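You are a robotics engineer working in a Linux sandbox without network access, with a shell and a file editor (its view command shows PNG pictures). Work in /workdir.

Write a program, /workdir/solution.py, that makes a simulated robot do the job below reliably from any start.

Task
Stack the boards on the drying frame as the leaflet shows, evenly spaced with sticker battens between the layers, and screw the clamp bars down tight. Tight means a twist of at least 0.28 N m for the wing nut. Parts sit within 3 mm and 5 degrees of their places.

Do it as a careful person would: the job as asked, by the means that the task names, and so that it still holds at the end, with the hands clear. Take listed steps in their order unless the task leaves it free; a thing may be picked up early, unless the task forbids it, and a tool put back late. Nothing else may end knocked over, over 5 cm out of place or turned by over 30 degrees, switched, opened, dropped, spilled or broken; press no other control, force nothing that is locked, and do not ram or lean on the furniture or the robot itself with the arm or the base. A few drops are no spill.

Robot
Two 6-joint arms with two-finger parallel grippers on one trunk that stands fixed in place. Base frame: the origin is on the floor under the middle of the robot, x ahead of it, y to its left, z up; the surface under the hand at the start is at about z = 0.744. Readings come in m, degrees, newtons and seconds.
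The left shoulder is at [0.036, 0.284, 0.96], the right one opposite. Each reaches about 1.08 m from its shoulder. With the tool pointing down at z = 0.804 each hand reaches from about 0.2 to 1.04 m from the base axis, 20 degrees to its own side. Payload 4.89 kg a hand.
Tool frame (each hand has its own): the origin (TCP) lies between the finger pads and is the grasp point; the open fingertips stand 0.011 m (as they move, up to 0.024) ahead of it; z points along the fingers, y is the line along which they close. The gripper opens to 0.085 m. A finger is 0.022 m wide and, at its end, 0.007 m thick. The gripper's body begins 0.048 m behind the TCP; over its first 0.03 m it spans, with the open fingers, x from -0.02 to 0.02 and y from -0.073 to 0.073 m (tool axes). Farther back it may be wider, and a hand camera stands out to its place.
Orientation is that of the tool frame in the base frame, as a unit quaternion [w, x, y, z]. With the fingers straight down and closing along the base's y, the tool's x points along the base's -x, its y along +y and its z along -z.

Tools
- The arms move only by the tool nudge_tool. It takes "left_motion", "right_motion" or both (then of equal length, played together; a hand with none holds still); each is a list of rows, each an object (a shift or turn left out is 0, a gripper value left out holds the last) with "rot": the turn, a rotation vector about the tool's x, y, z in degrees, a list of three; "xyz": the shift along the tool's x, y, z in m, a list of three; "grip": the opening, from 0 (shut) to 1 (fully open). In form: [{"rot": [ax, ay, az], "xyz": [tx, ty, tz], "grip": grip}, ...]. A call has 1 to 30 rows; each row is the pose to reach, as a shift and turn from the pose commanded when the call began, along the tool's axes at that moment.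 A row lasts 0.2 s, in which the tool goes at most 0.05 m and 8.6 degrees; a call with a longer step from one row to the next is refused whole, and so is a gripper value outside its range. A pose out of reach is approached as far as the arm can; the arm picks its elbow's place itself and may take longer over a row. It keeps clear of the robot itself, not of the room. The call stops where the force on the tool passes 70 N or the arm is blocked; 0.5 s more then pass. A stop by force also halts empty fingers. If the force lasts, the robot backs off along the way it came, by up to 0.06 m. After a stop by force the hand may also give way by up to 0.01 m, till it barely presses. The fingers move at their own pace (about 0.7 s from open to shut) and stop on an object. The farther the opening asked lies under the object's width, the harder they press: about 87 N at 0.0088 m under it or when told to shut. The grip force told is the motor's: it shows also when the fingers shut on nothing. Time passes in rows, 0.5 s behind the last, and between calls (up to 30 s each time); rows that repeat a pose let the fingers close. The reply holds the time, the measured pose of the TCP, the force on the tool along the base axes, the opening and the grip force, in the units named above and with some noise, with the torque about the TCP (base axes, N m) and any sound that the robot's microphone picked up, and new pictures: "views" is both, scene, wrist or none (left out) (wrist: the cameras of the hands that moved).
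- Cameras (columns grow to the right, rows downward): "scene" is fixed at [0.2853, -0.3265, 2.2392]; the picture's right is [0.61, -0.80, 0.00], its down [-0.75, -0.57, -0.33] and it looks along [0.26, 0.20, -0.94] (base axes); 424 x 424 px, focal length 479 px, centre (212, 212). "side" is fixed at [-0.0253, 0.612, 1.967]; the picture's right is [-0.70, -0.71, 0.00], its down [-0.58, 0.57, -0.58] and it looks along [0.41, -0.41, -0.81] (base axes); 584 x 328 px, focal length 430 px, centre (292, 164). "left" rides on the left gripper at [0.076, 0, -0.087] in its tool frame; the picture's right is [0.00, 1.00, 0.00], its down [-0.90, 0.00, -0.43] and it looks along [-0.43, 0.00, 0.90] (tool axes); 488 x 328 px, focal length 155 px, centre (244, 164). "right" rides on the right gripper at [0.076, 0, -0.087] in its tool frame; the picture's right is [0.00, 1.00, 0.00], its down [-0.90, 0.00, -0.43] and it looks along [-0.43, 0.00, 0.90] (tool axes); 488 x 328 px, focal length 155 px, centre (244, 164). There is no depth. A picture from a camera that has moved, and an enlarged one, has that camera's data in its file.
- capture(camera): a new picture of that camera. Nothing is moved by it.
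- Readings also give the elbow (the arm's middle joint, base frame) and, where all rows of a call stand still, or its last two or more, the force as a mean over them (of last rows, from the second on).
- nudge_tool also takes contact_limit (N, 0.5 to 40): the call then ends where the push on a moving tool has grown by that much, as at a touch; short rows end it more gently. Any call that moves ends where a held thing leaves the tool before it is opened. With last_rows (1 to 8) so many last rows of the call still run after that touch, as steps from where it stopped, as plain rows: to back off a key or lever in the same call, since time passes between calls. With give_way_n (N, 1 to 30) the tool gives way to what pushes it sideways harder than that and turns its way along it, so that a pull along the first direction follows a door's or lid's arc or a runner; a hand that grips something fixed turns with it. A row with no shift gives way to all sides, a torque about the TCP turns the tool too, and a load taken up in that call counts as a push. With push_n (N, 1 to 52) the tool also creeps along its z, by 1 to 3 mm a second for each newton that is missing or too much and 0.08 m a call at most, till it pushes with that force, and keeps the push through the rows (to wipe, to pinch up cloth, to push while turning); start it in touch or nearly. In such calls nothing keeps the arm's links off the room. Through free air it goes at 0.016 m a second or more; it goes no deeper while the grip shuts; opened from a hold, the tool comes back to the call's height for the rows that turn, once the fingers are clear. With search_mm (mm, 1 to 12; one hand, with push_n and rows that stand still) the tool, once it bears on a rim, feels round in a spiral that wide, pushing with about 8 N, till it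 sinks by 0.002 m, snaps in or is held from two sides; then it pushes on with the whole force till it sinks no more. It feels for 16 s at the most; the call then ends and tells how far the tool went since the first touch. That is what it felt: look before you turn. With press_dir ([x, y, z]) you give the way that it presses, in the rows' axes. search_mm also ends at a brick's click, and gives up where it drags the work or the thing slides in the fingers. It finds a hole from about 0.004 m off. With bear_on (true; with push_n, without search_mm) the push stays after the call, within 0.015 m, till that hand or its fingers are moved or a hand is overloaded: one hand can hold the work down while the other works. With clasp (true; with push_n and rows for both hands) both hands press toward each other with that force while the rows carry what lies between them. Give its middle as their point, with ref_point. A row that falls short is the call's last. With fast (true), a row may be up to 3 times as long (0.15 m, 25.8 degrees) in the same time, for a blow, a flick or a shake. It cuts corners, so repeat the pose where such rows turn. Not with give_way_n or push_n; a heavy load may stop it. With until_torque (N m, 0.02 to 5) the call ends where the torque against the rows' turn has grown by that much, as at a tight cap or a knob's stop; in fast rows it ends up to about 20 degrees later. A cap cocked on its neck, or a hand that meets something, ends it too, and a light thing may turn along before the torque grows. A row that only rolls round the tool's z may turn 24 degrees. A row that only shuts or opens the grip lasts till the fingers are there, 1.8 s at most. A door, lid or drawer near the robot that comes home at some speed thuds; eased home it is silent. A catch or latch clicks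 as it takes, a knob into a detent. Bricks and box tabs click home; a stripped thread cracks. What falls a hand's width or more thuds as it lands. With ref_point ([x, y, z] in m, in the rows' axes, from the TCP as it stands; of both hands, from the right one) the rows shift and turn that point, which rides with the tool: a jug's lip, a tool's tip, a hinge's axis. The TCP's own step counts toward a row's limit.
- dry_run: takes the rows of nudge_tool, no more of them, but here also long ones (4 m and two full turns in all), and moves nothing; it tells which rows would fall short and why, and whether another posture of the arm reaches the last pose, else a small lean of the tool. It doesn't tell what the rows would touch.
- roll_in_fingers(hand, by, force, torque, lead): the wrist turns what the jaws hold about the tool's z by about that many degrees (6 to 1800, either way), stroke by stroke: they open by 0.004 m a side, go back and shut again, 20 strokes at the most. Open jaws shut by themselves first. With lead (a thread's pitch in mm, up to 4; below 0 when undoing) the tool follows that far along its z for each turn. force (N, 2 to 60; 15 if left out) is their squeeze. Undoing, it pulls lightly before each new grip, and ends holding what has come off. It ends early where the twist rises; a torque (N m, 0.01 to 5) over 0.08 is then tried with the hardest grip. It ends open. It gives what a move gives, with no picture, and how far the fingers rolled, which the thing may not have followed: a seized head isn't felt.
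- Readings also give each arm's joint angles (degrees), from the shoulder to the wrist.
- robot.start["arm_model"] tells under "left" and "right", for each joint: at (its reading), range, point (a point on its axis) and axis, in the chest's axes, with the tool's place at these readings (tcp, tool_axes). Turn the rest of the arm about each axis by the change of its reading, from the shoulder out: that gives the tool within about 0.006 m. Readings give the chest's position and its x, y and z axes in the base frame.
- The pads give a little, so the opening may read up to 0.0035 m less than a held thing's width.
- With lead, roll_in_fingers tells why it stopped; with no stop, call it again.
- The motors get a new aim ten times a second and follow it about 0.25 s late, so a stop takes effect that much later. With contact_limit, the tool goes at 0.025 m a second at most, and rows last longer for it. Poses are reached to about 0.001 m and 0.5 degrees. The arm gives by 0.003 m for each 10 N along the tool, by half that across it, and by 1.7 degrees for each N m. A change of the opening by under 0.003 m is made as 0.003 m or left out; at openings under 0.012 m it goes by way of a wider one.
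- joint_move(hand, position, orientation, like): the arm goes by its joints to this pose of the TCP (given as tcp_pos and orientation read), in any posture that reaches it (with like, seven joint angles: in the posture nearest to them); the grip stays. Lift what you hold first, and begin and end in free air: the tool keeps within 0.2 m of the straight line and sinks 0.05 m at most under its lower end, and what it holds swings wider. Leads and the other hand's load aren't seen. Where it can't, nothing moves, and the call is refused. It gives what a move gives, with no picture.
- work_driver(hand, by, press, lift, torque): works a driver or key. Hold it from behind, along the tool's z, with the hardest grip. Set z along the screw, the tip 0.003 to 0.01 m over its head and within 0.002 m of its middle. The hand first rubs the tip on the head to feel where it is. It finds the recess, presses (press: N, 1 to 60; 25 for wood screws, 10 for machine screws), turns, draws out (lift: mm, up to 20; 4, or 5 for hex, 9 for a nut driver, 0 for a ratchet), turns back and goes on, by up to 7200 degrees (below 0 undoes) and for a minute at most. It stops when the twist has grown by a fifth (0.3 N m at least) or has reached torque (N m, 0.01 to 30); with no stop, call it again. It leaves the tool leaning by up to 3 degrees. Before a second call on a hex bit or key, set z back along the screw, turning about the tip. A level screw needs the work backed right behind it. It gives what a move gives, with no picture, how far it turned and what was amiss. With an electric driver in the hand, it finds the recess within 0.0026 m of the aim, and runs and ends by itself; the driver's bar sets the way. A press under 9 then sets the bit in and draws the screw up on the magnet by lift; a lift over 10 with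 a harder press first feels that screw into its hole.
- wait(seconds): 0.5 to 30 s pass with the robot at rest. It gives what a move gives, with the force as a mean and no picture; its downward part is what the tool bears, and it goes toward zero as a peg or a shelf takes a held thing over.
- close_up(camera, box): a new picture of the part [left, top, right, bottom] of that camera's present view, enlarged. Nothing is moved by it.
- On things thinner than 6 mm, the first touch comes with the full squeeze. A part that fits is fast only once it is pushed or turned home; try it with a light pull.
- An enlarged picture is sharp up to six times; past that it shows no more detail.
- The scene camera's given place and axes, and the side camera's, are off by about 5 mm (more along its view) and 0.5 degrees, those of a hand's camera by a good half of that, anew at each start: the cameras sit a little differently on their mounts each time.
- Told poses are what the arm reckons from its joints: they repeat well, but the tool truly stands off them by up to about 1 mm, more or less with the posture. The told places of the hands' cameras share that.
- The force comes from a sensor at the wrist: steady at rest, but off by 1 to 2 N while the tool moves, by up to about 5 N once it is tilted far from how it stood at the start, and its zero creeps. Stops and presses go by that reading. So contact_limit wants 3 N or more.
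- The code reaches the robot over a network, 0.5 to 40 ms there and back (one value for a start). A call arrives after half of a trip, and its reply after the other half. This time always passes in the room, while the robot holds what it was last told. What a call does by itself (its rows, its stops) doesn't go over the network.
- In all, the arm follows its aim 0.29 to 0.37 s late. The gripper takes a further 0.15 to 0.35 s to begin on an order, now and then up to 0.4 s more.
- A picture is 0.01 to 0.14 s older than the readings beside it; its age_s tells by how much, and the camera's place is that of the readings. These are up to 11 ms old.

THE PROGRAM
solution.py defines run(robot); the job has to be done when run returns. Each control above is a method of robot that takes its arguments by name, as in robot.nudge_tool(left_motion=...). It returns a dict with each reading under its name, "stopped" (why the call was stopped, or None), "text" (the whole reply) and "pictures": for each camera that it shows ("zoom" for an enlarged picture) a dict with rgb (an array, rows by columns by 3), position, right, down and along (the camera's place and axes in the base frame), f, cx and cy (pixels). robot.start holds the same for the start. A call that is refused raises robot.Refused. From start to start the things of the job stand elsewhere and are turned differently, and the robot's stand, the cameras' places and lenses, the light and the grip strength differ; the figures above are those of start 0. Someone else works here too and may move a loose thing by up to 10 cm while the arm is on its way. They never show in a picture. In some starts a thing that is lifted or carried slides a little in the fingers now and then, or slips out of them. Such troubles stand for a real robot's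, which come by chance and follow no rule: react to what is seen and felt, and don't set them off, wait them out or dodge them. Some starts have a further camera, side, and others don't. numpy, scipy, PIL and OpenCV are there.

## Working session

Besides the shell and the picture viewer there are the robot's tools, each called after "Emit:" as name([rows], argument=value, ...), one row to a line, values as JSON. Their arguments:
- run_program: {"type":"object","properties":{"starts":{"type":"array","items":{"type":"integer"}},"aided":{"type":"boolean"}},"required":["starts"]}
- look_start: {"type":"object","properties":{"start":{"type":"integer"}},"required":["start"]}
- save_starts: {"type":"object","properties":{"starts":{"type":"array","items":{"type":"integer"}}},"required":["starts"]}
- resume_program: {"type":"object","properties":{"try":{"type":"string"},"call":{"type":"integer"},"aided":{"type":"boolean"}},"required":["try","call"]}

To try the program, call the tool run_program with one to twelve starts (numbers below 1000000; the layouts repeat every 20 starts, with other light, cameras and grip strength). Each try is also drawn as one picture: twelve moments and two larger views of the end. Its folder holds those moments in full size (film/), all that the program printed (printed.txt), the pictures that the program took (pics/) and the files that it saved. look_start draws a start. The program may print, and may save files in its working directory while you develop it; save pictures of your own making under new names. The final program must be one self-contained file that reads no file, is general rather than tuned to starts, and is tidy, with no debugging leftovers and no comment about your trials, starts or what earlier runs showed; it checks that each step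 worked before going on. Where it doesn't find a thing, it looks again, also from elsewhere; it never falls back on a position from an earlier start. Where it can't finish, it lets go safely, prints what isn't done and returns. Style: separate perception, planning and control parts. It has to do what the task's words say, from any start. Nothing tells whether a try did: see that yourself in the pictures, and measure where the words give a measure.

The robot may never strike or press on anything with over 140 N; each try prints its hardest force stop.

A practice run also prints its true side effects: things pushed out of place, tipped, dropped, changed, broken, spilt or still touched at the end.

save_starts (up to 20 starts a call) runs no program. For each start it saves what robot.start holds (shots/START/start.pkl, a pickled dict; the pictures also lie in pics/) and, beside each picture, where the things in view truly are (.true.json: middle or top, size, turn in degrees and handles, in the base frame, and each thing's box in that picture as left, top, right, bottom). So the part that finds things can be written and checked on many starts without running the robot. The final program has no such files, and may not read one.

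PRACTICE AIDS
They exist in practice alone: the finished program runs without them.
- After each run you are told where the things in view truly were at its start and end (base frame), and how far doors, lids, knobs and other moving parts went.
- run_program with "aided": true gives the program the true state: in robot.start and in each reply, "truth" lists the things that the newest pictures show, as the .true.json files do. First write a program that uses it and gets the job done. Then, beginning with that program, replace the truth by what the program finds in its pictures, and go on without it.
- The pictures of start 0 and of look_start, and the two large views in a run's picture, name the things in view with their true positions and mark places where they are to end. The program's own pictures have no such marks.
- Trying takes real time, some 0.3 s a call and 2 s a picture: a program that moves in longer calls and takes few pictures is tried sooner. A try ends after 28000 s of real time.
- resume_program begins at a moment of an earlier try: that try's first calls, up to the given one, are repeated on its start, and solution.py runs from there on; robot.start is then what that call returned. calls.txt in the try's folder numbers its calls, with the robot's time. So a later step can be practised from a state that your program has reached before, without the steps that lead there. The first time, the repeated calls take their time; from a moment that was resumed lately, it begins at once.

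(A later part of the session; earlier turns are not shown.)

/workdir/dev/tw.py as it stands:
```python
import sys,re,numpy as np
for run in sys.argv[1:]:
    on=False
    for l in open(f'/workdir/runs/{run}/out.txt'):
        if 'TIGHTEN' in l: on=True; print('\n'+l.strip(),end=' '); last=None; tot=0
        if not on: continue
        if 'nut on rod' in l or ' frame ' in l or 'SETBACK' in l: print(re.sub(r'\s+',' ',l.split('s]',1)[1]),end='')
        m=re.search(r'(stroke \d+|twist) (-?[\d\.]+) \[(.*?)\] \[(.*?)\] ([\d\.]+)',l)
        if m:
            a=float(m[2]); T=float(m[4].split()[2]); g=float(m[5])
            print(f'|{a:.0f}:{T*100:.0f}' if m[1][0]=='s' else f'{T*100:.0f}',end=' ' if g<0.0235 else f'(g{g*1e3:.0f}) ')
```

```bash
cd /workdir && python3 dev/tw.py 030_start105 | cut -c1-700; sed -n 505,530p runs/030_start105/out.txt | sed 's/  */ /g' | cut -c1-150
```

```text
[930 1670s] TIGHTEN 15 right 0.2  frame 0.82 0.8 [-0.1 0.6 0. ]mm [ 0. 0. -0.11]deg  nut on rod 0.93 [-1.1 -1.2 0.4]mm [ 0. 0. -22.43]deg |90:4 |55:3 |90:3 |55:5 |90:11 |-43:-7 13 12 12 14 13 13 |-36:-2 13 13 15 14 13 13 |-30:-1 12 14 13 12 14 14 |-25:-4 12 16 15 14 13 14 |-18:1 15 16 16 17 17 17 |-9:-4 13 16 16 17 18 18 |-4:-4 19 18 19 22 16 26 |-0:-3 27 24 
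[1003 1779s] TIGHTEN 16 right 0.2  frame 0.82 0.77 [ 0.1 -0.7 0. ]mm [0. 0. 0.17]deg  nut on rod 0.97 [-0.5 0.2 1.3]mm [ 0. 0. 84.85]deg |-48:-3 12 14 11 13 14 13 |-42:-5 10 14 14 14 11 13 |-36:-2 13 15 13 17 12 15 |-29:-5 14 15 15 16 13 15 |-23:-4 15 17 18 17 14 17 |-17:-4 14 15 16 18 18 13 |-10:-5 16 17 19 18 17 18 |-4:-5 16 16 18 19 16 18 |-0:-6 15 20 19 19 19 17 |4:-6 18 19 17 19 19 17 |8:-5 19 17 18 20 19 18 |13:-5 17 19 20 19 18 20 |17:-4 19 17 18 21 14 18 |22:-4 20 20 20 19 19 21 |25:-3 19 21 17 19 23 17  SETBACK the wing nut does not get tight [ 0.551 -0.1446 0.9411] 
[1117 1886s] TIGHTEN 16 right 0.2  frame 0.78 0.8 [-0.2 0.6 0. ]mm [0. 0. 0.06]deg  nut on rod 0.99 [-0.8 -0.5 -0.3]mm [ -0. -0. -172.85]deg |29:-3 17 22 15 25 19 
[1132 1908s] TIGHTEN 17 left 0.2  frame 0.81 0.8 [-0.5 -0.9 0. ]mm [ 0. 0. -0.07]deg  nut on rod 0.98 [ 0.5 -0.8 0.2]mm [ 0. 0. 50.31]deg |69:5 |90:4 |55:4 |90:3 |55:4 |90:7 |-19:-4 9 13 14 12 12 11 |-13:-1 10 13 12 12 13 13 |-8:0 11 15 12 11 11 12 |-3:0 12 11 12 13 11 15 |1:0 13 16 13 14 17 14 |8:-1 12 16 15 13 14 15 |13:-2 15 17 15 16 16 14 |18:-1 14 18 16 14 19 18 |22:-3 15 17 18 13 19 16 |26:-1 15 20 19 14 19 15 |30:-1 16 21 13 19 19 20 |34:0 17 24 16 19 24 16 |36:1 17 21 16 24 16 22 |39:1 18 20 22 16 24 17 |42:-1 20 21 19 
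[1257 2065s] TIGHTEN 18 left 0.2  frame 0.87 0.85 [ 0.5 -0.3 0. ]mm [ 0. 0. -0.1]deg  nut on rod 1.0 [-0.2 0.2 0.2]mm [ 0. 0. 143.75]deg |90:6 |55:8 |90:12 |-56:-4 12 13 13 11 13 13 |-51:-1 11 15 14 15 15 11 |-43:0 11 15 14 13 12 16 |-39:0 18 15 14 16 17 16 |-35:0 14 15 13 13 16 17 |-31:0 15 15 13 15 16 16 |-23:-2 16 21 12 14 18 18 |-18:-3 18 19 18 15 18 18 |-14:-3 18 17 16 16 19 17 |-7:-1 15 20 19 21 13 17 |-0:-4 16 21 12 20 17 21 |5:-3 16 15 16 17 17 16 |10:-1 21 17 19 19 19 19 |16:0 19 20 21 16 13 10 |22:0 12 17 15 18 20 18  SETBACK the wing nut does not get tight [0.5082 0.0714 0.9393] 
[1378 2196s] TIGHTEN 18 left 0.2  frame 0.82 0.88 [0. 0.1 0. ]mm [0. 0. 0.04]deg  nut on rod 1.0 [-0. -0.2 0.7]mm [ 0. 0. 150.36]deg |22:0 20 20 21 15 21 16 |26:-1 22 17 24 17 21 17 |28:-2 20 21 18 
[1405 2226s] TIGHTEN 15 right 0.45  frame 0.76 0.82 [0.2 0.4 0. ]mm [ 0. 0. -0.19]deg  nut on rod 0.94 [-0.9 -1.3 0.3]mm [ 0. 0. 35.81]deg |-0:29 37 47 41 
[1420 2260s] TIGHTEN 16 right 0.45  frame 0.81 0.83 [-0.2 -0.4 0. ]mm [0. 0. 0.11]deg  nut on rod 0.99 [-0.4 0.1 0.8]mm [0. 0. 5.94]deg |44:5 20 22 17 20 19 20 |51:0 21 18 19 19 20 20 |57:-2 26 22 22 23 24 25 |63:-4 32 27 26 24 27 23 |68:-3 28 30 33 31 25 31 |73:-2 29 32 28 29 32 37 |77:0 37 34 34 26 32 31 |82:0 37 26 34 32 33 31 |-93:1 36 36 34 39 34 44 |-89:3 38 31 40 42 33 40 |-85:6 46 27 33 43 37 31 |-81:1 42 39 36 50 27 33 |-78:7 33 38 44 34 34 41 |-74:10 46 21 40 42 43 54 |-71:16 42 40 39 49 27 49  SETBACK the wing nut does not get tight [ 0.551 -0.1442 0.9407] 
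[1536 2375s] TIGHTEN 16 right 0.45  frame 0.79 0.8 [ 0.3 -0.1 0. ]mm [ 0. 0. -0.1]deg  nut on rod 1.0 [-0.3 0.3 0.4]mm [ 0. 0. 105.38]deg |-68:7 33 34 40 40 52 31 |-66:13 30 33 40 31 52 40 
[1559 2405s] TIGHTEN 17 left 0.45  frame 0.79 0.79 [-0.3 -0. 0. ]mm [0. 0. 0.11]deg  nut on rod 0.96 [-0.5 -1.2 0.1]mm [ 0. 0. 140.66]deg |46:21 37 40 39 46 33 41 |50:10 35 40 47 34 39 40 |53:12 36 38 44 36 43 51 |56:16 35 34 49 31 33 40 |59:13 38 39 41 55 41 
[1604 2463s] TIGHTEN 18 left 0.45  frame 0.81 0.93 [-0.2 0.3 0. ]mm [ 0. 0. -0.15]deg  nut on rod 0.99 [0. 0.3 0.3]mm [ 0. 0. -34.55]deg |47:-1 23 20 21 23 22 21 |53:0 21 24 24 23 25 28 |59:-3 27 22 32 22 21 23 |64:-2 26 23 24 30 29 30 |70:-6 26 26 35 35 26 31 |74:3 30 31 41 27 23 33 |79:0 35 27 31 29 37 34 |83:-3 40 34 35 29 35 28 |-92:3 30 34 33 37 32 30 |-87:-3 32 36 28 30 36 32 |-83:0 35 28 30 41 40 36 |-79:9 41 32 41 39 40 38 |-74:7 30 37 33 43 35 37 |-71:12 32 34 39 38 36 42 |-67:4 33 45 32 36 39 48  SETBACK the wing nut does not get tight [0.5085 0.072 0.94 ] 
[1720 2579s] TIGHTEN 18 left 0.45  frame 0.82 0.87 [0.5 0.4 0. ]mm [0. 0. 0.15]deg  nut on rod 0.97 [ 0.1 -1.2 0.5]mm [ 0. 0. 60.71]deg |-64:9 36 40 40 49 36 38 |-61:7 40 43 43 35 47 36 |-57:11 32 47 25 48 36 40 |-54:7 40 34 43 40 56 42 
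[1757 2620s] TIGHTEN 15 right 0.45  frame 0.77 0.73 [ 0.1 -0.3 0. ]mm [ 0. 0. -0.24]deg  nut on rod 0.94 [-1.3 -1.1 0.5]mm [ 0. 0. 35.92]deg |-1:10 46 50 
[1771 2653s] TIGHTEN 16 right 0.45  frame 0.83 0.81 [-0.1 -0.1 0. ]mm [0. 0. 0.12]deg  nut on rod 0.99 [-0.6 0.1 0.2]mm [ 0. 0. 100.15]deg |-63:4 31 38 36 34 37 32 |-59:-1 33 31 38 30 38 37 |-54:0 36 35 33 34 32 36 |-50:12 24 47 20 53 25 39 |-48:11 38 50 23 48 37 31 |-45:5 33 35 54 33 30 48 |-42:12 32 31 39 36 39 38 |-38:9 43 50 38 35 54 30 |-35:12 38 42 35 53 35 45 |-32:13 47 38 37 50 29 53 |-29:13 33 37 49 31 40 56 |-26:10 39 44 55 42 
[1862 2741s] TIGHTEN 17 left 0.45  frame 0.79 0.83 [-0.4 -0.3 0. ]mm [ 0. 0. -0.05]deg  nut on rod 0.97 [-0.2 -1.1 -0.3]mm [ 0. 0. -53.85]deg |60:26 36 42 45 52 46 
[1879 2777s] TIGHTEN 18 left 0.45  frame 0.83 0.92 [-0.2 0.1 0. ]mm [ 0. 0. -0.09]deg  nut on rod 1.0 [-0. 0.3 0.2]mm [ 0. 0. 48.96]deg |-52:10 36 49 36 33 43 49 |-48:7 36 46 25 41 43 42 |-45:7 40 38 39 42 47 33 |-42:9 44 47 29 34 45 38 |-39:10 39 48 37 35 54 40  frame 0.85 0.9 [ 0.2 -0. 0. ]mm [0. 0. 0.]deg 
[1003 1779s] TIGHTEN 16 right 0.2
[1006 1783s] frame 0.82 0.77 [ 0.1 -0.7 0. ]mm [0. 0. 0.17]deg
[1006 1783s] creep [(0.6, -0.6, -0.3), (0.9, -0.9, -0.3), (0.4, -0.4, 0.1)]
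[1007 1783s] nut on rod 0.97 [-0.5 0.2 1.3]mm [ 0. 0. 84.85]deg
[1011 1795s] ~ stopped in row 8 (right hand): the torque grew by the amount asked; the commanded pose is now the measured one
[1011 1795s] stroke 145 -47.5 [-0.3 0.4 -1. ] [-0.13 0.03 -0.03] 0.0173 [ 0.5506 -0.1449 0.9133]
[1012 1796s] twist -47.4 [ 0.4 0.9 -1.3] [-0.14 0.04 0.12] 0.0173
[1013 1796s] twist -46.4 [-0.1 1.2 -1.5] [-0.16 -0.01 0.14] 0.0173
[1014 1797s] twist -46.2 [ 0.2 1.4 -1.4] [-0.2 0. 0.11] 0.0173
[1015 1798s] twist -45.4 [ 0. 1.2 -1.6] [-0.16 -0.02 0.13] 0.0173
[1016 1799s] twist -44.9 [-0.3 1. -1.5] [-0.14 -0.07 0.14] 0.0173
[1017 1800s] twist -44.3 [ 0. 0.8 -1.4] [-0.12 -0.02 0.13] 0.0173
[1018 1801s] ~ stopped in row 3 (right hand): the torque grew by the amount asked; the commanded pose is now the measured one
[1018 1801s] stroke 134 -42.1 [-0.2 0.7 -0.5] [-0.13 -0.03 -0.05] 0.0173 [ 0.5506 -0.1449 0.9132]
[1019 1802s] twist -41.7 [ 0. 1. -0.4] [-0.16 -0.02 0.1 ] 0.0173
[1020 1802s] twist -40.9 [-0.3 1.1 -0.6] [-0.15 -0.04 0.14] 0.0173
[1021 1803s] twist -40.5 [-0.4 0.8 -0.4] [-0.11 -0.06 0.14] 0.0173
[1022 1804s] twist -39.7 [-0.3 0.5 -0.5] [-0.09 -0.06 0.14] 0.0173
[1023 1805s] twist -39.4 [-0.6 0.7 -0.8] [-0.1 -0.11 0.11] 0.0173
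[1024 1806s] twist -38.5 [-0.4 0.7 -0.8] [-0.1 -0.06 0.13] 0.0173
[1025 1807s] ~ stopped in row 3 (right hand): the torque grew by the amount asked; the commanded pose is now the measured one
[1025 1807s] stroke 128 -36.2 [-0.6 0.6 -1.4] [-0.12 -0.08 -0.02] 0.0173 [ 0.5506 -0.1448 0.9132]
[1026 1808s] twist -35.9 [-0.3 0.6 -1.3] [-0.19 -0.1 0.13] 0.0173
[1027 1808s] twist -35.1 [ 0. 0.3 -1.3] [-0.11 -0.02 0.15] 0.0173
[1028 1809s] twist -34.6 [-0.5 0.4 -0.3] [-0.06 0.03 0.13] 0.0173
[1029 1810s] twist -33.8 [-0.5 1.4 -1.4] [-0.21 -0.13 0.17] 0.0173
```

```bash
cd /workdir && for r in runs/02[5-9]_*; do n=$(grep -c TIGHTEN $r/out.txt); [ $n -gt 0 ] && echo $r $n $(grep TIGHTEN $r/out.txt | head -1 | cut -c1-14) $(tail -3 $r/out.txt | head -1| cut -c1-14); done; python3 dev/tw.py $(basename $(for r in runs/02[89]_*; do n=$(grep -c TIGHTEN $r/out.txt); [ $n -gt 0 ] && echo $r; done | head -1)) | cut -c1-420; grep creep runs/030_start105/out.txt | cut -c1-100
```

```text
runs/026_start114 9 [790 1381s] TI [1429 2393s]
runs/026_start119 8 [828 1484s] TI [1341 2207s]
[934 1684s]   creep [(-0.0, 0.1, -0.2), (-0.2, -0.2, -0.2), (-0.4, -0.3, 0.1)]
[1006 1783s]   creep [(0.6, -0.6, -0.3), (0.9, -0.9, -0.3), (0.4, -0.4, 0.1)]
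[1120 1890s]   creep [(0.7, -1.2, -0.5), (0.8, -1.7, -0.5), (0.1, -1.1, -0.1)]
[1137 1923s]   creep [(1.0, -0.2, -0.4), (0.6, -0.6, -0.3), (1.0, -0.3, 0.0)]
[1260 2070s]   creep [(0.5, -0.4, -0.4), (0.3, -0.6, -0.4), (0.1, -0.2, -0.0)]
[1381 2199s]   creep [(0.6, -0.6, -0.5), (0.4, -0.8, -0.5), (0.2, -0.3, -0.1)]
[1410 2242s]   creep [(0.4, -0.6, -0.4), (0.2, -0.9, -0.3), (0.0, -0.8, 0.1)]
[1423 2264s]   creep [(0.5, -0.8, -0.4), (0.1, -1.2, -0.4), (0.1, -0.6, 0.0)]
[1539 2378s]   creep [(0.3, -0.5, -0.4), (-0.0, -0.5, -0.4), (0.2, -0.3, 0.0)]
[1564 2420s]   creep [(0.6, -0.3, -0.6), (0.3, -0.7, -0.5), (0.2, -0.3, -0.1)]
[1607 2468s]   creep [(0.9, -0.4, -0.4), (0.5, -0.6, -0.4), (0.6, -0.2, 0.1)]
[1723 2583s]   creep [(0.3, -1.1, -0.6), (0.2, -1.3, -0.5), (0.0, -0.9, -0.1)]
[1762 2636s]   creep [(0.2, -0.2, -0.3), (-0.0, -0.5, -0.4), (-0.2, -0.5, 0.1)]
[1774 2657s]   creep [(0.3, -0.6, -0.4), (0.0, -1.0, -0.5), (-0.2, -0.4, 0.0)]
[1867 2757s]   creep [(0.7, -0.2, -0.5), (0.5, -0.6, -0.5), (0.4, -0.3, -0.1)]
[1882 2781s]   creep [(1.0, -0.4, -0.4), (0.6, -0.6, -0.4), (0.6, -0.1, 0.1)]basename: missing operand
Try 'basename --help' for more information.
```

```bash
cd /workdir && ls runs | tail -24 | tr '\n' ' '; python3 dev/tw.py 026_start114 026_start119 | cut -c1-330; diff tmp/src_026/i_job.py src/i_job.py | sed -n '/def tighten/,$p' | head -5; sed -n '/def tighten/,/def leave(/p' tmp/src_026/i_job.py; sed -n '/def wind/,/^class Rig/p' tmp/src_026/g_control.py
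```

```text
023_start1 023_start4 023_start5 024_start2 025_start14 025_start7 025_start8 025_start9 026_start107 026_start109 026_start114 026_start119 028_start103 028_start106 028_start110 028_start111 029_start102 029_start105 029_start110 029_start111 030_start102 030_start105 030_start110 030_start111 
[790 1381s] TIGHTEN 15 right  frame 0.82 0.85 [ 0.2 -0.2 0. ]mm [ 0. 0. -0.01]deg  nut on rod 0.98 [-0.8 -0.9 0.3]mm [ 0. 0. -0.28]deg |64:3 |90:5 |-33:4 |27:6 |89:4 |-35:2 |26:4 |87:5 |-36:7 |25:8 |86:1 |-85:-2(g24) 0 -1 1 7 16 18 -2(g31) 2 9 -1(g24) |-68:33 0(g24) 22 23 24 0 5 14 21 46 -1 |-53:41 0(g31) 21 27 28 0 0(g31) -1(g3
[854 1535s] TIGHTEN 15 right  frame 0.81 0.81 [-0. -0.2 0. ]mm [0. 0. 0.01]deg  nut on rod 0.99 [-0.2 0. 0.1]mm [0. 0. 1.01]deg |-38:38 -1(g30) 74 4 2 10 17 74 -1(g24) 7 21 |-27:45 0(g30) 74 8 -2(g31) 70 0(g30) 20 81 0(g31) 11 |-17:37 0(g29) 61 -1(g31) 50 0(g31) 50 51 47 54 19 |-10:67 12 17 -1(g31) 45 52 57 62 44 49 57 |-3:45 0(
[945 1636s] TIGHTEN 16 right  frame 0.87 0.89 [0.1 0.9 0. ]mm [ 0. 0. -0.02]deg  nut on rod 1.0 [-0.2 -0.1 -0. ]mm [ 0. 0. -0.71]deg |82:-1 -1 -2 -1 0 7 8 9 8 9 11 |-70:37 -1 -1 -2 6 8 9 14 18 12 11 |-31:34 -2(g29) -1 0 -1 -1 5 10 11 10 12 |-15:10 10 10 12 12 12 14 19 20 13 13 |20:12 24 23 13 11 11 11 11 13 12 13 |36:22 0(g28) -
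[1123 1868s] TIGHTEN 17 left  frame 0.78 0.77 [-0.5 -0.5 0. ]mm [ 0. 0. -0.43]deg  nut on rod 0.98 [-0. -1.2 0.1]mm [0. 0. 0.88]deg |-26:4 |35:4 |90:4 |-33:4 |28:6 |89:4 |-35:2 |26:4 |87:6 |-36:13 |25:19 |40:10 17 21 21 20 18 22 22 21 24 22 |55:15 23 25 24 23 24 23 28 26 25 24 |67:15 24 24 24 25 27 29 26 26 26 32 |80:19 29 30 29
[1207 2040s] TIGHTEN 18 left  frame 0.85 0.83 [0. 0.3 0. ]mm [0. 0. 0.14]deg  nut on rod 0.97 [-0. -1.1 0.2]mm [ 0. 0. -0.34]deg |-58:8 |3:10 |64:7 |90:10 |-34:7 |27:12 |89:10 |-35:13 |26:4 |54:49 -1 1 0 0 2 -2(g30) -2 -2 -2 1 |68:36 0(g30) -1 -1 4 10 21 24 32 31 33 |80:14 32 36 31 38 35 36 33 35 51 -1(g24) |-85:48 57 1 1 11 59 
[1326 2227s] TIGHTEN 15 right  frame 0.8 0.84 [ 0.8 -0.3 0. ]mm [0. 0. 0.03]deg  nut on rod 0.98 [-0.7 0.6 -0.3]mm [0. 0. 4.36]deg |13:49 71 71 
[1341 2262s] TIGHTEN 16 right  frame 0.9 0.91 [0. 0.1 0. ]mm [0. 0. 0.13]deg  nut on rod 0.97 [ 0.6 0.7 -0.5]mm [0. 0. 3.97]deg |40:37 0 9 18 27 67 4 14 66 -3(g25) 6 |52:40 -1 14 72 -3(g30) 72 -3(g29) -4(g30) 78 -2(g31) 76 |64:18(g24) 54 58 60 57 55 -2(g27) 21(g24) 54 57 58 |70:36 13 -2(g26) 50 55 54 55 -3 46 -3(g31) 53 |76:71 4
[1397 2330s] TIGHTEN 17 left  frame 0.81 0.88 [-0.1 0. 0. ]mm [ 0. 0. -0.25]deg  nut on rod 0.99 [-1.1 0.3 0.3]mm [0. 0. 3.43]deg |-78:46 60 79 72 
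[1413 2367s] TIGHTEN 18 left  frame 0.86 0.84 [-0.6 0.5 0. ]mm [ 0. 0. -0.05]deg  nut on rod 0.97 [-1. 0.4 -0.7]mm [0. 0. 3.43]deg |-28:52 73 72  frame 0.88 0.9 [ 0.9 -0.3 0. ]mm [0. 0. 0.08]deg 
[828 1484s] TIGHTEN 15 right  frame 0.77 0.83 [0.9 0.6 0. ]mm [0. 0. 0.08]deg  nut on rod 0.94 [-1. 0.9 0.3]mm [0. 0. 0.8]deg |-12:2 |48:3 |90:4 |-33:6 |28:9 |88:20 |-62:3 20 24 27 33 30 31 30 32 31 35 |-51:2 20 25 28 36 32 31 31 36 33 33 |-41:5 24 27 37 34 34 35 35 36 35 36 |-31:10 31 35 38 38 39 37 39 41 39 66 |-18:28 33 38 44
[911 1619s] TIGHTEN 16 right  frame 0.81 0.86 [ 0.4 -0.2 0. ]mm [0. 0. 0.06]deg  nut on rod 0.99 [-1. 0.1 0.1]mm [0. 0. 0.41]deg |-75:23 |-71:7 19 19 21 21 22 31 26 28 26 29 |-58:3 20 25 27 33 33 32 32 31 31 36 |-48:9 26 36 33 35 35 36 36 36 35 36 |-38:5 25 29 39 36 35 37 37 37 35 38 |-28:10 25 41 36 37 37 39 40 39 41 42 |-20:5 
[1032 1747s] TIGHTEN 17 left  frame 0.75 0.81 [-0.8 0.1 0. ]mm [0. 0. 0.08]deg  nut on rod 0.98 [-0.9 0.1 0.1]mm [0. 0. 0.02]deg |-3:7 |58:7 |90:6 |-33:6 |28:6 |88:13 |-37:7 22 27 29 29 29 30 30 31 30 29 |-26:13 24 30 30 32 33 32 34 37 33 34 |-15:8 27 32 35 39 40 40 41 37 38 41 |-7:10 32 37 43 44 43 44 40 46 3 2 |5:21 1(g24) 30 
[1139 1912s] TIGHTEN 18 left  frame 0.76 0.9 [-0. 0.1 0. ]mm [0. 0. 0.05]deg  nut on rod 0.98 [ 0.1 -0.9 0.2]mm [ 0. 0. -0.37]deg |47:10 |90:10 |-34:15 |22:11 27 33 31 34 33 34 34 34 37 36 |32:10 27 32 35 36 35 37 36 37 39 38 |42:7 27 31 39 40 41 43 44 42 44 44 |50:65 2 1 2 6 13 26 36 48 1(g25) 1 |64:18 34 49 51 53 52 59 60 61 6
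[1218 2016s] TIGHTEN 15 right  frame 0.75 0.82 [ 1.1 -0.1 0. ]mm [ 0. 0. -0.38]deg  nut on rod 0.99 [-1.2 0.7 0.2]mm [0. 0. 5.2]deg |-10:43 39 64 78 78 
[1235 2055s] TIGHTEN 16 right  frame 0.79 0.9 [-0.2 -0.2 0. ]mm [0. 0. 0.09]deg  nut on rod 0.98 [-0.5 0.9 0.1]mm [0. 0. 2.53]deg |25:37 -1(g30) 1 9 -2 3 18 45 -1(g24) 21 35 |37:13 39 48 48 50 51 59 60 59 66 -2 |45:44 14 17 -1(g28) 44 -2(g29) 53 63 63 67 60 
[1278 2111s] TIGHTEN 17 left  frame 0.72 0.85 [-0.9 -0.2 0. ]mm [0. 0. 0.09]deg  nut on rod 0.94 [-0.9 0.2 -0.3]mm [0. 0. 4.43]deg |36:43 19(g24) 59 77 76 
[1295 2148s] TIGHTEN 18 left  frame 0.75 0.9 [-0. 0.6 0. ]mm [0. 0. 0.06]deg  nut on rod 1.0 [ 0.4 -0.5 -0.1]mm [0. 0. 2.2]deg |78:44 1(g25) 1 11 26 38 48 46 50 54 62 |-95:12 30 47 51 50 49 57 1(g24) 22 30 43 |-86:13 42 46 52 54 56 63 66 55  frame 0.77 0.9 [ 0.1 -0.2 0. ]mm [ 0. 0. -0.27]deg 
    def tighten(self, slot):
        bench = self.bench
        arm = self.rig.arms_by_distance(bench.target(slot).position)[0]
        log("TIGHTEN", SLOTS.index(slot), arm.name)
        self.rig.hover(arm, (bench.target(slot).position + bench.frame.position) / 2, 0.27)
        self.scout.locate_frame(arm)
        nut = self.scout.nut_on_rod(arm, slot)
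        roll = wrap(arm.reach.roll(nut.pose @ turn(x=180)) + 90 + 50, 180) - 50
        pose = arm.reach.rolled(nut.position + DRIVE_REACH * UP, roll)
        self.rig.travel(arm, raised(pose, 0.025), CLEAR_GAP)
        if arm.lower_to(pose, 0.004) > 0.003:
            raise Setback("the fingers met something beside the wing nut")
        arm.set_gap(DRIVE_GAP)
        angle = 360 * (nut.position[2] - bench.target(slot).position[2] + 0.004) / THREAD_PITCH
        try:
            for _ in range(15):
                angle = arm.wind(angle, 2.1, SNUG_TWIST)
                if angle <= 1:
                    break
                if arm.twist_tight():
                    return self.tight.add(slot)
            raise Setback("the wing nut does not get tight")
        finally:
            self.leave_nut(arm, slot)

    def leave(self):
    def wind(self, angle, swing, twist):
        """Screws a nut on by its wings, stroke by stroke; returns what is left when it resists with that twist."""
        while angle > 1:
            if self.reach.roll(self.aim) > LAST_ROLL - 5:
                self.turn_back(184)
                angle += 4
            if self.gap > DRIVE_GAP + 0.006:
                raise Setback("the fingers are not beside the nut's wings")
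            start = self.reach.roll(self.aim)
            stroke = min(angle, LAST_ROLL - start, 29 * swing)
            stopped = self.roll(stroke, swing, stroke / 360 * THREAD_PITCH,
                                until_torque=np.clip(twist - self.torque[2], 0.1, twist))
            angle -= self.reach.roll(self.aim) - start
            log("  stroke", round(stroke), round(self.reach.roll(self.pose), 1), self.force, self.torque, self.gap, self.pose[:3, 3])
            if stopped or self.torque[2] > twist:
                break
        return angle

    def twist_tight(self):
        """Turns a nut on in small steps; tells whether it came to hold the twist of a tight one."""
        for _ in range(10):
            reached = self.torque[2] > TIGHT_TWIST
            self.roll(0.1 if reached else np.clip(3 * (TIGHT_TWIST - self.torque[2]), 0.6, 1.2), 2)
            log("  twist", round(self.reach.roll(self.pose), 1), self.force, self.torque, self.gap)
            if reached and self.torque[2] > SNUG_TWIST:
                return True
        return False


class Rig:
```

```bash
cd /workdir && cat > tmp/e1.py <<'EOF'
import sys; sys.path.insert(0,'dev')
from ed import *
EOF
cat dev/ed.py; grep -n "SETBACK\|DROPPED\|GIVEUP" runs/030_start102/out.txt | sed 's/  */ /g' | cut -c1-130
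```

```text
def sub(f,a,b):
    f='/workdir/'+f; s=open(f).read(); assert s.count(a)==1,(f,a,s.count(a)); open(f,'w').write(s.replace(a,b))
def between(f,a,b,new):
    f='/workdir/'+f; s=open(f).read(); assert s.count(a)==1,(f,a,s.count(a)); i=s.index(a); j=s.index(b,i) if b else len(s); open(f,'w').write(s[:i]+new+s[j:])
10:[47 120s] SETBACK the fingers met something beside the dark board [0.4797 0.3983 0.7771]
74:[172 322s] SETBACK the sticker batten slipped out of the fingers [ 0.6052 -0.3492 0.9573]
75:[172 322s] DROPPED [ 0.6031 -0.3737 0.9303]
126:[269 487s] SETBACK the orange board slipped out of the fingers [0.8803 0.2431 0.9677]
127:[269 487s] DROPPED [0.8774 0.1932 0.939 ]
134:[282 511s] SETBACK the fingers did not close on the orange board [0.8964 0.298 0.7761]
139:[291 529s] SETBACK the fingers did not close on the orange board [0.8914 0.2984 0.7763]
147:[299 543s] SETBACK the fingers met something beside the orange board [0.8811 0.2978 0.7774]
154:[308 561s] SETBACK the fingers met something beside the orange board [0.8826 0.1986 0.7773]
161:[317 574s] SETBACK the fingers met something beside the orange board [0.8815 0.2024 0.7795]
169:[326 588s] SETBACK the fingers met something beside the orange board [0.8813 0.1943 0.7796]
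176:[335 601s] SETBACK the fingers met something beside the orange board [0.8822 0.1983 0.7772]
183:[344 619s] SETBACK the fingers met something beside the orange board [0.8814 0.2949 0.7796]
191:[352 634s] SETBACK the fingers met something beside the orange board [0.8814 0.3023 0.7794]
192:[352 634s] GIVEUP the fingers met something beside the orange board
```

```bash
cd /workdir && cat src/f_plan.py
```

```text
# ======================================================================================
# Planning
# ======================================================================================

ROLL_LIMIT = 171.0
FIRST_ROLL, LAST_ROLL = -160.0, 90.0  # the last joint where a nut meets its rod, and where each stroke ends
WING_TIP_HEIGHT = 0.0153  # where the pads meet the wings, above the nut's underside
WING_GRIP_DEPTH = 0.0137  # how far the fingertips reach down past the wings' tops
CANT_PER_GAP = 8000  # how far timber is canted between the pads, for each metre that their gap exceeds its width


def tool_down(position, yaw):
    """The tool pointing straight down, with its x axis and so its camera toward the yaw."""
    return shift(*position) @ turn(z=yaw) @ turn(x=180)


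def raised(pose, height):
    return shift(z=height) @ pose


def straight_path(start, goal, pace=0.04, swing=8.0):
    way, rotation = goal[:3, 3] - start[:3, 3], rotation_vector(inverse(start) @ goal)
    count = int(max(np.linalg.norm(way) / pace, np.linalg.norm(rotation) / swing)) + 1
    return [shift(*share * way) @ start @ turn(*share * rotation) for share in np.arange(1, count + 1) / count]


class Reach:
    """Where an arm gets in its elbow-up posture."""

    def __init__(self, model, chest):
        points, axes = np.array(model["point"]), np.array(model["axis"])
        self.base = points[0] + chest
        self.side = np.sign(self.base[1])
        self.side_step = (points[5] - points[0]) @ axes[1]
        self.longest = sum(np.linalg.norm(np.cross(points[b] - points[a], axes[1])) for a, b in ((1, 3), (3, 4)))
        self.wrist_link = abs((model["tcp"] - points[5]) @ axes[5])
        self.tool_length = abs((model["tcp"] - points[5]) @ axes[6])

    def wrist(self, pose):
        """The middles of the wrist's three housings, from the tool inward."""
        outer = apply(pose, (0, 0, -self.tool_length))
        spoke = (outer - self.base)[:2]
        bearing = heading(spoke) - np.degrees(np.arcsin(np.clip(self.side_step / np.linalg.norm(spoke), -1, 1)))
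        sideways = turn(z=bearing)[:3, 1]
        middle = outer - self.wrist_link * unit(np.cross(pose[:3, 2], sideways))
        return np.array([outer, middle, middle - self.side_step * sideways])

    def roll(self, pose):
        """The last joint's angle about the tool's z."""
        outer, middle, _ = self.wrist(pose)
        return -heading((middle - outer) @ pose[:3, :3])

    def rolled(self, position, roll):
        """The tool pointing straight down, with the last joint at that angle."""
        pose = tool_down(position, 180)
        return pose @ turn(z=roll - self.roll(pose))

    def strain(self, pose):
        """How far a pose is too distant (positive) or too near (negative); 0 if it is in reach."""
        outer, _, inner = self.wrist(pose) - self.base
        too_near = min(np.linalg.norm(outer[:2]) - 0.22, np.linalg.norm(inner) - 0.14, 0)
        return too_near or max(np.linalg.norm(inner) - self.longest + 0.006, 0)

    def allows(self, pose, headroom=0.04):
        """Whether the tool gets to a pose, and away from it upward and backward."""
        return all(not self.strain(near) and abs(self.roll(near)) < ROLL_LIMIT
                   for near in (pose, raised(pose, headroom), pose @ shift(z=-0.035)))

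    def within(self, pose):
        """The pose, shifted toward or away from the arm's base till it is in reach."""
        outward = unit((pose[:3, 3] - self.base) * (1, 1, 0))
        for _ in range(60):
            if not self.strain(pose):
                break
            pose = shift(*-0.015 * np.sign(self.strain(pose)) * outward) @ pose
        return pose

    def arc(self, start, goal):
        """A path round the arm's base, on which the last joint turns the way that its range allows."""
        ends = np.array([(np.hypot(*spoke[:2]), heading(spoke), spoke[2])
                         for spoke in (start[:3, 3] - self.base, goal[:3, 3] - self.base)])
        roll = self.roll(goal) - self.roll(start)
        rest = rotation_vector(inverse(start) @ goal @ turn(z=-roll))

        def pose_at(share):
            radius, bearing, height = ends[0] + share * (ends[1] - ends[0])
            axes = (start @ turn(*share * rest) @ turn(z=share * roll))[:3, :3]
            return make_pose(self.base + apply(turn(z=bearing), (radius, 0, height)), axes)

        steps = [inverse(pose_at(share)) @ pose_at(share + 0.1) for share in np.arange(10) / 10]
        count = int(10 * max(max(np.linalg.norm(step[:3, 3]) / 0.04, np.linalg.norm(rotation_vector(step)) / 8)
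                             for step in steps)) + 1
        return [pose_at(share) for share in np.arange(1, count + 1) / count]

    def route(self, start, goal, ceiling, load=None):
        """Up till the fingers and their load are over the ceiling, across, and down to the goal.

        Timber is swung round only where its ends stay clear of the arm's shoulder.
        """
        def aloft(pose):
            lowest = min(pose[2, 3] - 0.025, load.carried_by(pose).bottom if load else np.inf)
            return self.within(raised(pose, max(0, ceiling - lowest)))

        def out(pose):
            spoke = (pose[:3, 3] - self.base) * (1, 1, 0)
            return shift(*max(0, 0.42 - np.linalg.norm(spoke)) * unit(spoke)) @ pose if long_load else pose

        long_load = load is not None and load.kind is not NUT
        up, over = aloft(start), aloft(goal)
        return (straight_path(start, up) + straight_path(up, out(up)) + self.arc(out(up), out(over))
                + straight_path(out(over), over) + straight_path(over, goal))

    def lookout(self, point, yaw, start, back=0.0):
        """A pose at a point, or so far back from it, along the yaw or against it: whichever turns the wrist less."""
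        poses = [self.within(tool_down(point, yaw + flip) @ shift(x=-back)) for flip in (0, 180)]
        return min(poses, key=lambda pose: (abs(self.roll(pose)) > 145, abs(self.roll(pose) - self.roll(start))))


def room_for_hand(reach, pose, gap, obstacles, table):
    """How far the hand stays from the obstacles on its way straight down to a pose."""
    wrist, housing, jaws = reach.wrist(pose), Body(HOUSING, pose), Body(jaws_shape(round(gap, 3)), pose)
    room = min(wrist[:, 2].min() - 0.07, housing.bottom - 0.005, jaws.bottom + 0.001) - table
    for body in obstacles:
        room = min(room, body.clearance(wrist).min() - 0.07)
        for piece, margin in ((housing, 0.005), (jaws, 0.0)):
            for height in np.arange(0, body.top + 0.015 - piece.bottom, 0.03):
                room = min(room, room_between(piece.carried_by(shift(z=height)), body) - margin)
    return room


@dataclass
class Grasp:
    pose: np.ndarray
    width: float
    opening: float
    cost: float
    way_out: np.ndarray


def grasps_across(top, width, height, depth, stances):
    """Grasps along the y of a pose on a part's top. A stance is (flip, shift along x, pitch, roll, cost)."""
    way_out = unit(UP - top[2, 1] * top[:3, 1])
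    for flip, along, pitch, roll, cost in stances:
        rise = 0.011 * abs(np.sin(np.radians(pitch))) + (width / 2 + 0.008) * abs(np.sin(np.radians(roll)))
        reach = min(depth, height - rise - 0.002)
        pose = (top @ turn(z=flip) @ shift(along + 0.6 * reach * np.tan(np.radians(pitch)), 0, -reach)
                @ turn(x=180 + roll) @ turn(y=pitch) @ shift(z=-fingertip(width)))
        yield Grasp(pose, width, width + 0.014, cost, way_out)
        if not roll:
            yield Grasp(pose, width, width + 0.007, cost + 0.8, way_out)


def timber_grasps(body):
    """A piece of timber is best taken off its middle, where the hand camera sees one of its ends."""
    kind = body.kind
    top, width, height = upper_face(body)
    spots = [(kind.length / 2 - inset, cost)
             for inset, cost in ((0.1, 0), (0.08, 0.5), (0.055, 1), (0.025, 1.5), (0.125, 2.5))]
    spots = [(along, cost + 4000 * max(along - 0.05, 0) ** 2) for along, cost in spots]  # held far out, it sags
    stances = [(flip, along, pitch, roll, cost + abs(pitch) / 10 + abs(roll) / 2)
               for flip in (0, 180) for along, cost in spots
               for pitch in (0, 15, -15, 28, -28) for roll in (0, 5, -5, 9, -9, 13, -13)]
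    shallow = [(flip, along, pitch, roll, cost + 2.5) for flip, along, pitch, roll, cost in stances if not roll]
    return [*grasps_across(top, width, height, 0.015 if kind is BAR else min(0.012, height - 0.003), stances),
            *grasps_across(top, width, height, 0.006, shallow)]


def nut_grasps(nut):
    """A nut is best taken by its wing tips; one on its side with the wrist and its camera toward the wings.

    The other grasps serve to get it out of a tight place.
    """
    def top_over(point, rise):
        return shift(*point + rise * UP) @ turn(z=heading(nut.pose[:, 1]) - 90)

    tips, tilt = apply(nut.pose, WING_TIP_HEIGHT * UP), angle_between(nut.pose[:3, 2], UP)
    droop = abs(nut.pose[2, 1]) * NUT.width / 2
    brush = max(0.0057 - (tips[2] - droop - nut.bottom), 0)  # for a wing that is down the fingertips brush the floor
    leans = list(itertools.product((0, 180), (0, 20, -20, 35, -35)))
    by_tips = [(flip, 0, pitch, 0, abs(pitch) / 20 if tilt < 45 else
                abs(pitch + 20) / 40 if flip == 0 and pitch <= 0 else 3 + abs(pitch) / 20)
               for flip, pitch in leans if not (pitch and brush > 0.0005)]
    awkward = [(flip, 0, pitch, 0, 12 + abs(pitch) / 20) for flip, pitch in leans if tilt < 110]
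    width = NUT.width if brush < 0.002 else NUT.width - 0.0014
    other_way = (NUT.length, BOSS_HEIGHT, 0.009) if tilt < 45 else (0.02, NUT.length, 0.015)
    return [*grasps_across(top_over(tips, 0.005), width, tips[2] + 0.005 - nut.bottom + brush,
                           0.012 + droop, by_tips),
            *grasps_across(top_over(nut.middle, 0 if tilt < 45 else BOSS_RADIUS) @ turn(z=90), *other_way, awkward)]


def grasps_for(body):
    return nut_grasps(body) if body.kind is NUT else timber_grasps(body)


def squared_up(load, gap):
    """A piece of timber in the fingers, as square to the pads as their gap shows it to be."""
    axis = 1 + np.argmax(np.abs(load.pose[1, 1:3]))
    play = max(gap - (load.kind.width, load.kind.height)[axis - 1] - 0.0001, 0) * CANT_PER_GAP
    swing = swing_between(load.pose[:3, axis] * np.sign(load.pose[1, axis]), np.eye(3)[1])
    lengthwise = load.pose[:3, 0]
    pivot = load.middle - (load.middle @ lengthwise) * lengthwise
    return load.carried_by(turn_about(pivot, swing - np.clip(swing @ lengthwise, -play, play) * lengthwise))


def settling_release(load, rest):
    """The tool's pose for putting a load down so that it comes to rest like the given body.

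    Where the tool would have to lean far for that, the load is let go on an edge, and settles by itself.
    """
    pose = rest.pose @ inverse(load.pose)
    upright = swing_between(pose[:3, 2], -UP)
    spared = np.clip(np.linalg.norm(upright) - 36, 0, 56) * (0.55 if load.kind is NUT else 0.8)
    pose = turn_about(rest.position, spared * unit(upright)) @ pose
    return raised(pose, rest.bottom - load.carried_by(pose).bottom)


def release_slack(load):
    """How far each finger opens to let a load settle on the table."""
    return 0.008 if load.kind is NUT else 0.004


def offset_from(target, body):
    """How far a piece of timber lies from its target, and by what angle it is turned or tilted."""
    angle = max(abs(wrap(angle_between(body.pose[:3, axis], target.pose[:3, axis]), 180)) for axis in (0, 1))
    return np.linalg.norm(body.middle - target.middle), angle


class Planner:
    """Chooses the arm, the grasp and the place of release."""

    def __init__(self, bench, rig):
        self.bench, self.rig = bench, rig

    def grasp(self, body, slot):
        """The arm and grasp for a part, by preference such that it can go straight to the slot."""
        grasps = grasps_for(body)
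        for grasp in grasps:
            grasp.cost += 2 * sum(np.allclose(grasp.pose, miss, atol=0.01) for miss in self.bench.misses)
        arms = self.rig.arms_by_distance(body.position, self.bench.target(slot).position)
        offers = [(grasp.cost + 5 * rank, arm, grasp) for rank, arm in enumerate(arms) for grasp in grasps]
        best = np.inf, None, None
        for cost, arm, grasp in sorted(offers, key=lambda offer: offer[0]):
            if cost >= best[0]:
                break
            cost += self.trouble(arm, grasp, body, slot, best[0] - cost)
            if cost < best[0] and self.rig.reaches(arm, grasp.pose):
                best = cost, arm, grasp
        log("  grasp", round(best[0], 2), *([best[1].name, (inverse(body.pose) @ best[2].pose)[:3, 3], best[2].pose[:3, 2], best[2].opening, "room", round(room_for_hand(best[1].reach, best[2].pose, best[2].opening, self.bench.neighbours(body), self.bench.table), 4), "roll", round(best[1].reach.roll(best[2].pose))] if best[1] else []))
        return best[1:]

    def trouble(self, arm, grasp, body, slot, bearable):
        """What a grasp costs in wrist turning, regripping and lack of room; infinite if it is impossible."""
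        if not arm.reach.allows(grasp.pose):
            return np.inf
        cost = abs(arm.reach.roll(grasp.pose) - arm.reach.roll(arm.aim)) / 300
        if self.release(arm, body.carried_by(inverse(grasp.pose)), slot, grasp.pose) is None:
            cost += 8
        if cost >= bearable:
            return np.inf
        room = room_for_hand(arm.reach, grasp.pose, grasp.opening, self.bench.neighbours(body), self.bench.table)
        return cost + max(0, 0.002 - room) / 0.001 if room > -0.0012 else np.inf

    def drag(self, body):
        """How to draw a hemmed-in part free with the shut fingertips: the arm, their pose on it, and the way."""
        def ease(way):
            moved = body.carried_by(shift(*way))
            if bench.margin_of([moved.middle]) < min(bench.margin_of([body.middle]), 0) - 0.007 or any(
                    room_between(moved, other) < room - 0.001 for other, room in zip(others, rooms)):
                return -np.inf
            return max(1000 * min(room_for_hand(arm.reach, shift(*way) @ grasp.pose, grasp.opening, others,
                                                bench.table), 0.005) - grasp.cost
                       for grasp in plain) - 10 * np.linalg.norm(way)

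        bench, arm = self.bench, self.rig.arms_by_distance(body.position)[0]
        others, yaw = bench.neighbours(body), heading(body.pose[:, 0])
        rooms = [room_between(body, other, 0.002) for other in others]
        plain = sorted((grasp for grasp in grasps_for(body) if angle_between(grasp.pose[:3, 2], -grasp.way_out) < 1),
                       key=lambda grasp: grasp.cost)[:24]
        way = max((apply(turn(z=yaw), (*step, 0)) for length in (0.007, 0.014, 0.03, 0.06, 0.1)
                   for step in circle(length, count=8 if body.kind is NUT else 4)), key=ease)
        poses = [tool_down((*body.middle[:2], body.top), yaw + flip) @ turn(y=pitch) @ shift(z=-fingertip(0))
                 for pitch in (0, 20, -20) for flip in (0, 180, 90, 270)]
        pose = next((pose for pose in poses if arm.reach.allows(pose)
                     and room_for_hand(arm.reach, pose, 0.0, others, bench.table) > 0), None)
        log("  drag", body.kind.name, way, ease(way), ease(0 * way), pose is not None)
        return (arm, pose, way) if pose is not None and ease(way) > ease(0 * way) else None

    def release(self, arm, load, slot, start):
        """The tool's pose that puts a load in its slot, or None if it is held unsuitably for that."""
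        target = self.bench.target(slot)
        if load.kind is not slot.kind:
            return None
        if slot.kind is NUT:
            pivot = apply(load.pose, WING_TIP_HEIGHT * UP)  # the rod's tip swings the nut upright about this
            pose = arm.reach.rolled((*target.position[:2], self.bench.table + ROD_TOP + WING_TIP_HEIGHT), FIRST_ROLL)
            square = (angle_between(load.pose[:3, 2], -UP) < 8
                      and abs(load.pose[2, 1]) < 0.04 and abs(load.pose[1, 1]) > 0.95)
            return pose @ shift(*-pivot) if square and arm.reach.allows(pose) else None
        poses = [make_pose(target.middle, target.pose[:3, :3]) @ turn(z=flip) @ turn(x=over)
                 @ inverse(make_pose(load.middle, load.pose[:3, :3])) for flip in (0, 180) for over in (0, 180)]
        poses = [pose for pose in poses if angle_between(pose[:3, 2], -UP) < 36 and arm.reach.allows(pose, 0.12)
                 and room_for_hand(arm.reach, pose, load.kind.width, [self.bench.frame], self.bench.table) > 0]
        rolls = [arm.reach.roll(pose) for pose in poses]
        efforts = [abs(roll - arm.reach.roll(start)) + 0.3 * abs(roll) for roll in rolls]
        return poses[np.argmin(efforts)] if poses else None

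    def resting_place(self, arm):
        """Where to put a load down, right side up if the grasp allows: the resting part and the tool's pose."""
        bench, spots = self.bench, self.spots_for(arm)
        gap = arm.gap + 2 * release_slack(arm.load)
        for spacing, tilt, spot in itertools.product((1.0, 0.2, -1.0), (UPRIGHT, ON_SIDE), spots):
            places = [(rest, settling_release(arm.load, rest)) for rest in self.rests(arm, spot, tilt)]
            places.sort(key=lambda place: abs(arm.reach.roll(place[1]) - 0.7 * arm.reach.roll(arm.aim)))
            for rest, pose in places:
                if (arm.reach.allows(pose) and room_for_hand(arm.reach, pose, gap, [], bench.table) > 0.003 * spacing
                        and self.is_free(rest, spacing)
                        and room_for_hand(arm.reach, pose, gap, bench.neighbours(rest), bench.table) > 0.003 * spacing
                        and self.rig.reaches(arm, pose)):
                    return rest, pose
        raise Setback(f"there is no free place for the {arm.load.kind.name}")

    def spots_for(self, arm):
        """Poses on the table, in easy reach and away from the stack: a grid, and where parts have lain."""
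        def suits(point):
            return (bench.margin_of([point]) > 0 and bench.frame.clearance(point[None])[0] > 0.11
                    and not any(arm.reach.strain(tool_down(point + height * UP, 0)) for height in (0, 0.15)))

        bench = self.bench
        grid = [shift(0.03 * x, 0.03 * y) @ bench.frame.pose for x, y in itertools.product(range(-25, 26), repeat=2)]
        spots = [shift(*pose[:2, 3], bench.table) @ turn(z=heading(pose[:, 0])) for pose in grid + bench.vacated]
        handy = shift(*(2 * arm.held.position + (0.42, 0, 0)) / 3)  # toward where both hands work with ease
        return sorted((spot for spot in spots if suits(spot[:3, 3])),
                      key=lambda spot: flat_distance(spot, handy) + max(-spot[1, 3] * arm.reach.side, 0))

    def rests(self, arm, spot, tilt):
        """How the load could rest on a spot; a nut on its side only so that it can be stood up from there."""
        poses = [spot @ turn(z=yaw) for yaw in range(0, 360, 30)]
        if arm.load.kind is not NUT:
            return [part(arm.load.kind, pose) for pose in poses if tilt == UPRIGHT]
        return [resting_nut(spot[:3, 3], heading(pose[:, 0]), tilt, self.bench.table) for pose in poses
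                if tilt == UPRIGHT or abs(arm.reach.roll(pose @ turn(x=180))) < 130]

    def is_free(self, rest, spacing):
        """Whether a resting part keeps that share of its usual distance from the others and from the outline."""
        margin, room = (0.07 * spacing, 0.05 * spacing) if rest.kind is NUT else (-0.015, 0.02 * spacing)
        return (self.bench.margin_of(rest.corners[:8]) > margin and room_between(rest, self.bench.frame) > 0.01
                and all(room_between(rest, other, abs(room)) >= room for other in self.bench.neighbours(rest)))
```

```bash
cd /workdir && sed -n 126,162p runs/030_start102/out.txt | sed 's/np.float64//g; s/  */ /g' | cut -c1-190; grep -i "board" runs/030_start102/*.txt | grep -v out.txt | head -3 | cut -c1-200; ls runs/030_start102 runs/030_start102/pics | tail -12 | tr '\n' ' '
```

```text
[269 487s] SETBACK the orange board slipped out of the fingers [0.8803 0.2431 0.9677]
[269 487s] DROPPED [0.8774 0.1932 0.939 ]
[276 496s] fallen orange board 0.41 0.22 0.2 [0.8758 0.1918 0.2078] [ 0.0026 -0.0007 1. ]
[276 496s] fallen orange board 0.98 1.0 0.99 [0.8897 0.2482 0.0095] [ 0.0025 -0.0113 0.9999]
[276 496s] TRACED orange board (array([0.8897, 0.2482, 0.0095]), array([ 0.0025, -0.0113, 0.9999]))
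[276 496s] SLOT 7 orange board
[277 496s] grasp 8.83 left [ 0.05 -0.005 0.0302] [-0.2139 0.0051 -0.9768] 0.056 room -0.0003 roll 91
[279 504s] still there 1.0 1.0 [-0.3 -0.2 0.6]mm [ 0.34 -0.07 -0.11]deg
[282 511s] SETBACK the fingers did not close on the orange board [0.8964 0.298 0.7761]
[282 511s] SLOT 7 orange board
[285 515s] inspect orange board [0.8898 0.2482 0.7403] -> [0.8855 0.2483 0.7398] 90.1 0.61 True
[286 515s] grasp 9.21 left [ 0.05 -0.005 0.0302] [-0.225 -0.0004 -0.9744] 0.056 room -0.0007 roll 91
[288 522s] still there 1.0 1.0 [-0.4 -0.4 1.5]mm [ 0.62 -0.17 -0.05]deg
[291 529s] SETBACK the fingers did not close on the orange board [0.8914 0.2984 0.7763]
[291 529s] SLOT 7 orange board
[294 533s] inspect orange board [0.8855 0.2483 0.7398] -> [0.881 0.2481 0.7398] 90.2 0.61 True
[295 533s] grasp 0.01 left [0.05 0. 0.0282] [ 0. 0. -1.] 0.056 room 0.0095 roll 91
[295 533s] drag orange board [-0. 0.007 0. ] 4.93 5.0 True
[297 539s] still there 1.0 1.0 [-0.1 -0.1 1.2]mm [-0.13 -0.12 -0.01]deg
[298 542s] ~ stopped in row 12 (left hand): touch
[299 543s] ~ stopped in row 3 (left hand): touch
[299 543s] SETBACK the fingers met something beside the orange board [0.8811 0.2978 0.7774]
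[299 543s] SLOT 7 orange board
[302 548s] inspect orange board [0.881 0.2481 0.7398] -> [0.8812 0.2485 0.7398] 90.2 0.6 True
[303 548s] grasp 0.61 left [-0.05 0. 0.0282] [-0. -0. -1.] 0.056 room 0.0095 roll -96
[306 557s] still there 1.0 1.0 [-0.3 -0. 0.9]mm [0. 0.08 0.06]deg
[307 560s] ~ stopped in row 12 (left hand): touch
[308 561s] ~ stopped in row 3 (left hand): touch
[308 561s] SETBACK the fingers met something beside the orange board [0.8826 0.1986 0.7773]
[308 561s] SLOT 7 orange board
[311 565s] inspect orange board [0.8812 0.2485 0.7398] -> [0.8811 0.2484 0.7398] 90.2 0.6 True
[313 565s] grasp 1.5 left [-0.0462 0. 0.0275] [ 0.0008 -0.2588 -0.9659] 0.056 room 0.0066 roll -92
[315 570s] still there 1.0 1.0 [ 0.2 -0. 0.8]mm [0.01 0.02 0.03]deg
[316 572s] ~ stopped in row 11 (left hand): touch
[317 574s] ~ stopped in row 3 (left hand): touch
[317 574s] SETBACK the fingers met something beside the orange board [0.8815 0.2024 0.7795]
[317 574s] SLOT 7 orange board
runs/030_start102/printed.txt:Setback: the fingers met something beside the dark board
runs/030_start102/printed.txt:Setback: the orange board slipped out of the fingers
runs/030_start102/printed.txt:Setback: the fingers did not close on the orange board
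367_zoom.json 367_zoom.png 371_zoom.json 371_zoom.png 376_zoom.json 376_zoom.png 381_zoom.json 381_zoom.png 386_zoom.json 386_zoom.png 389_zoom.json 389_zoom.png 
```

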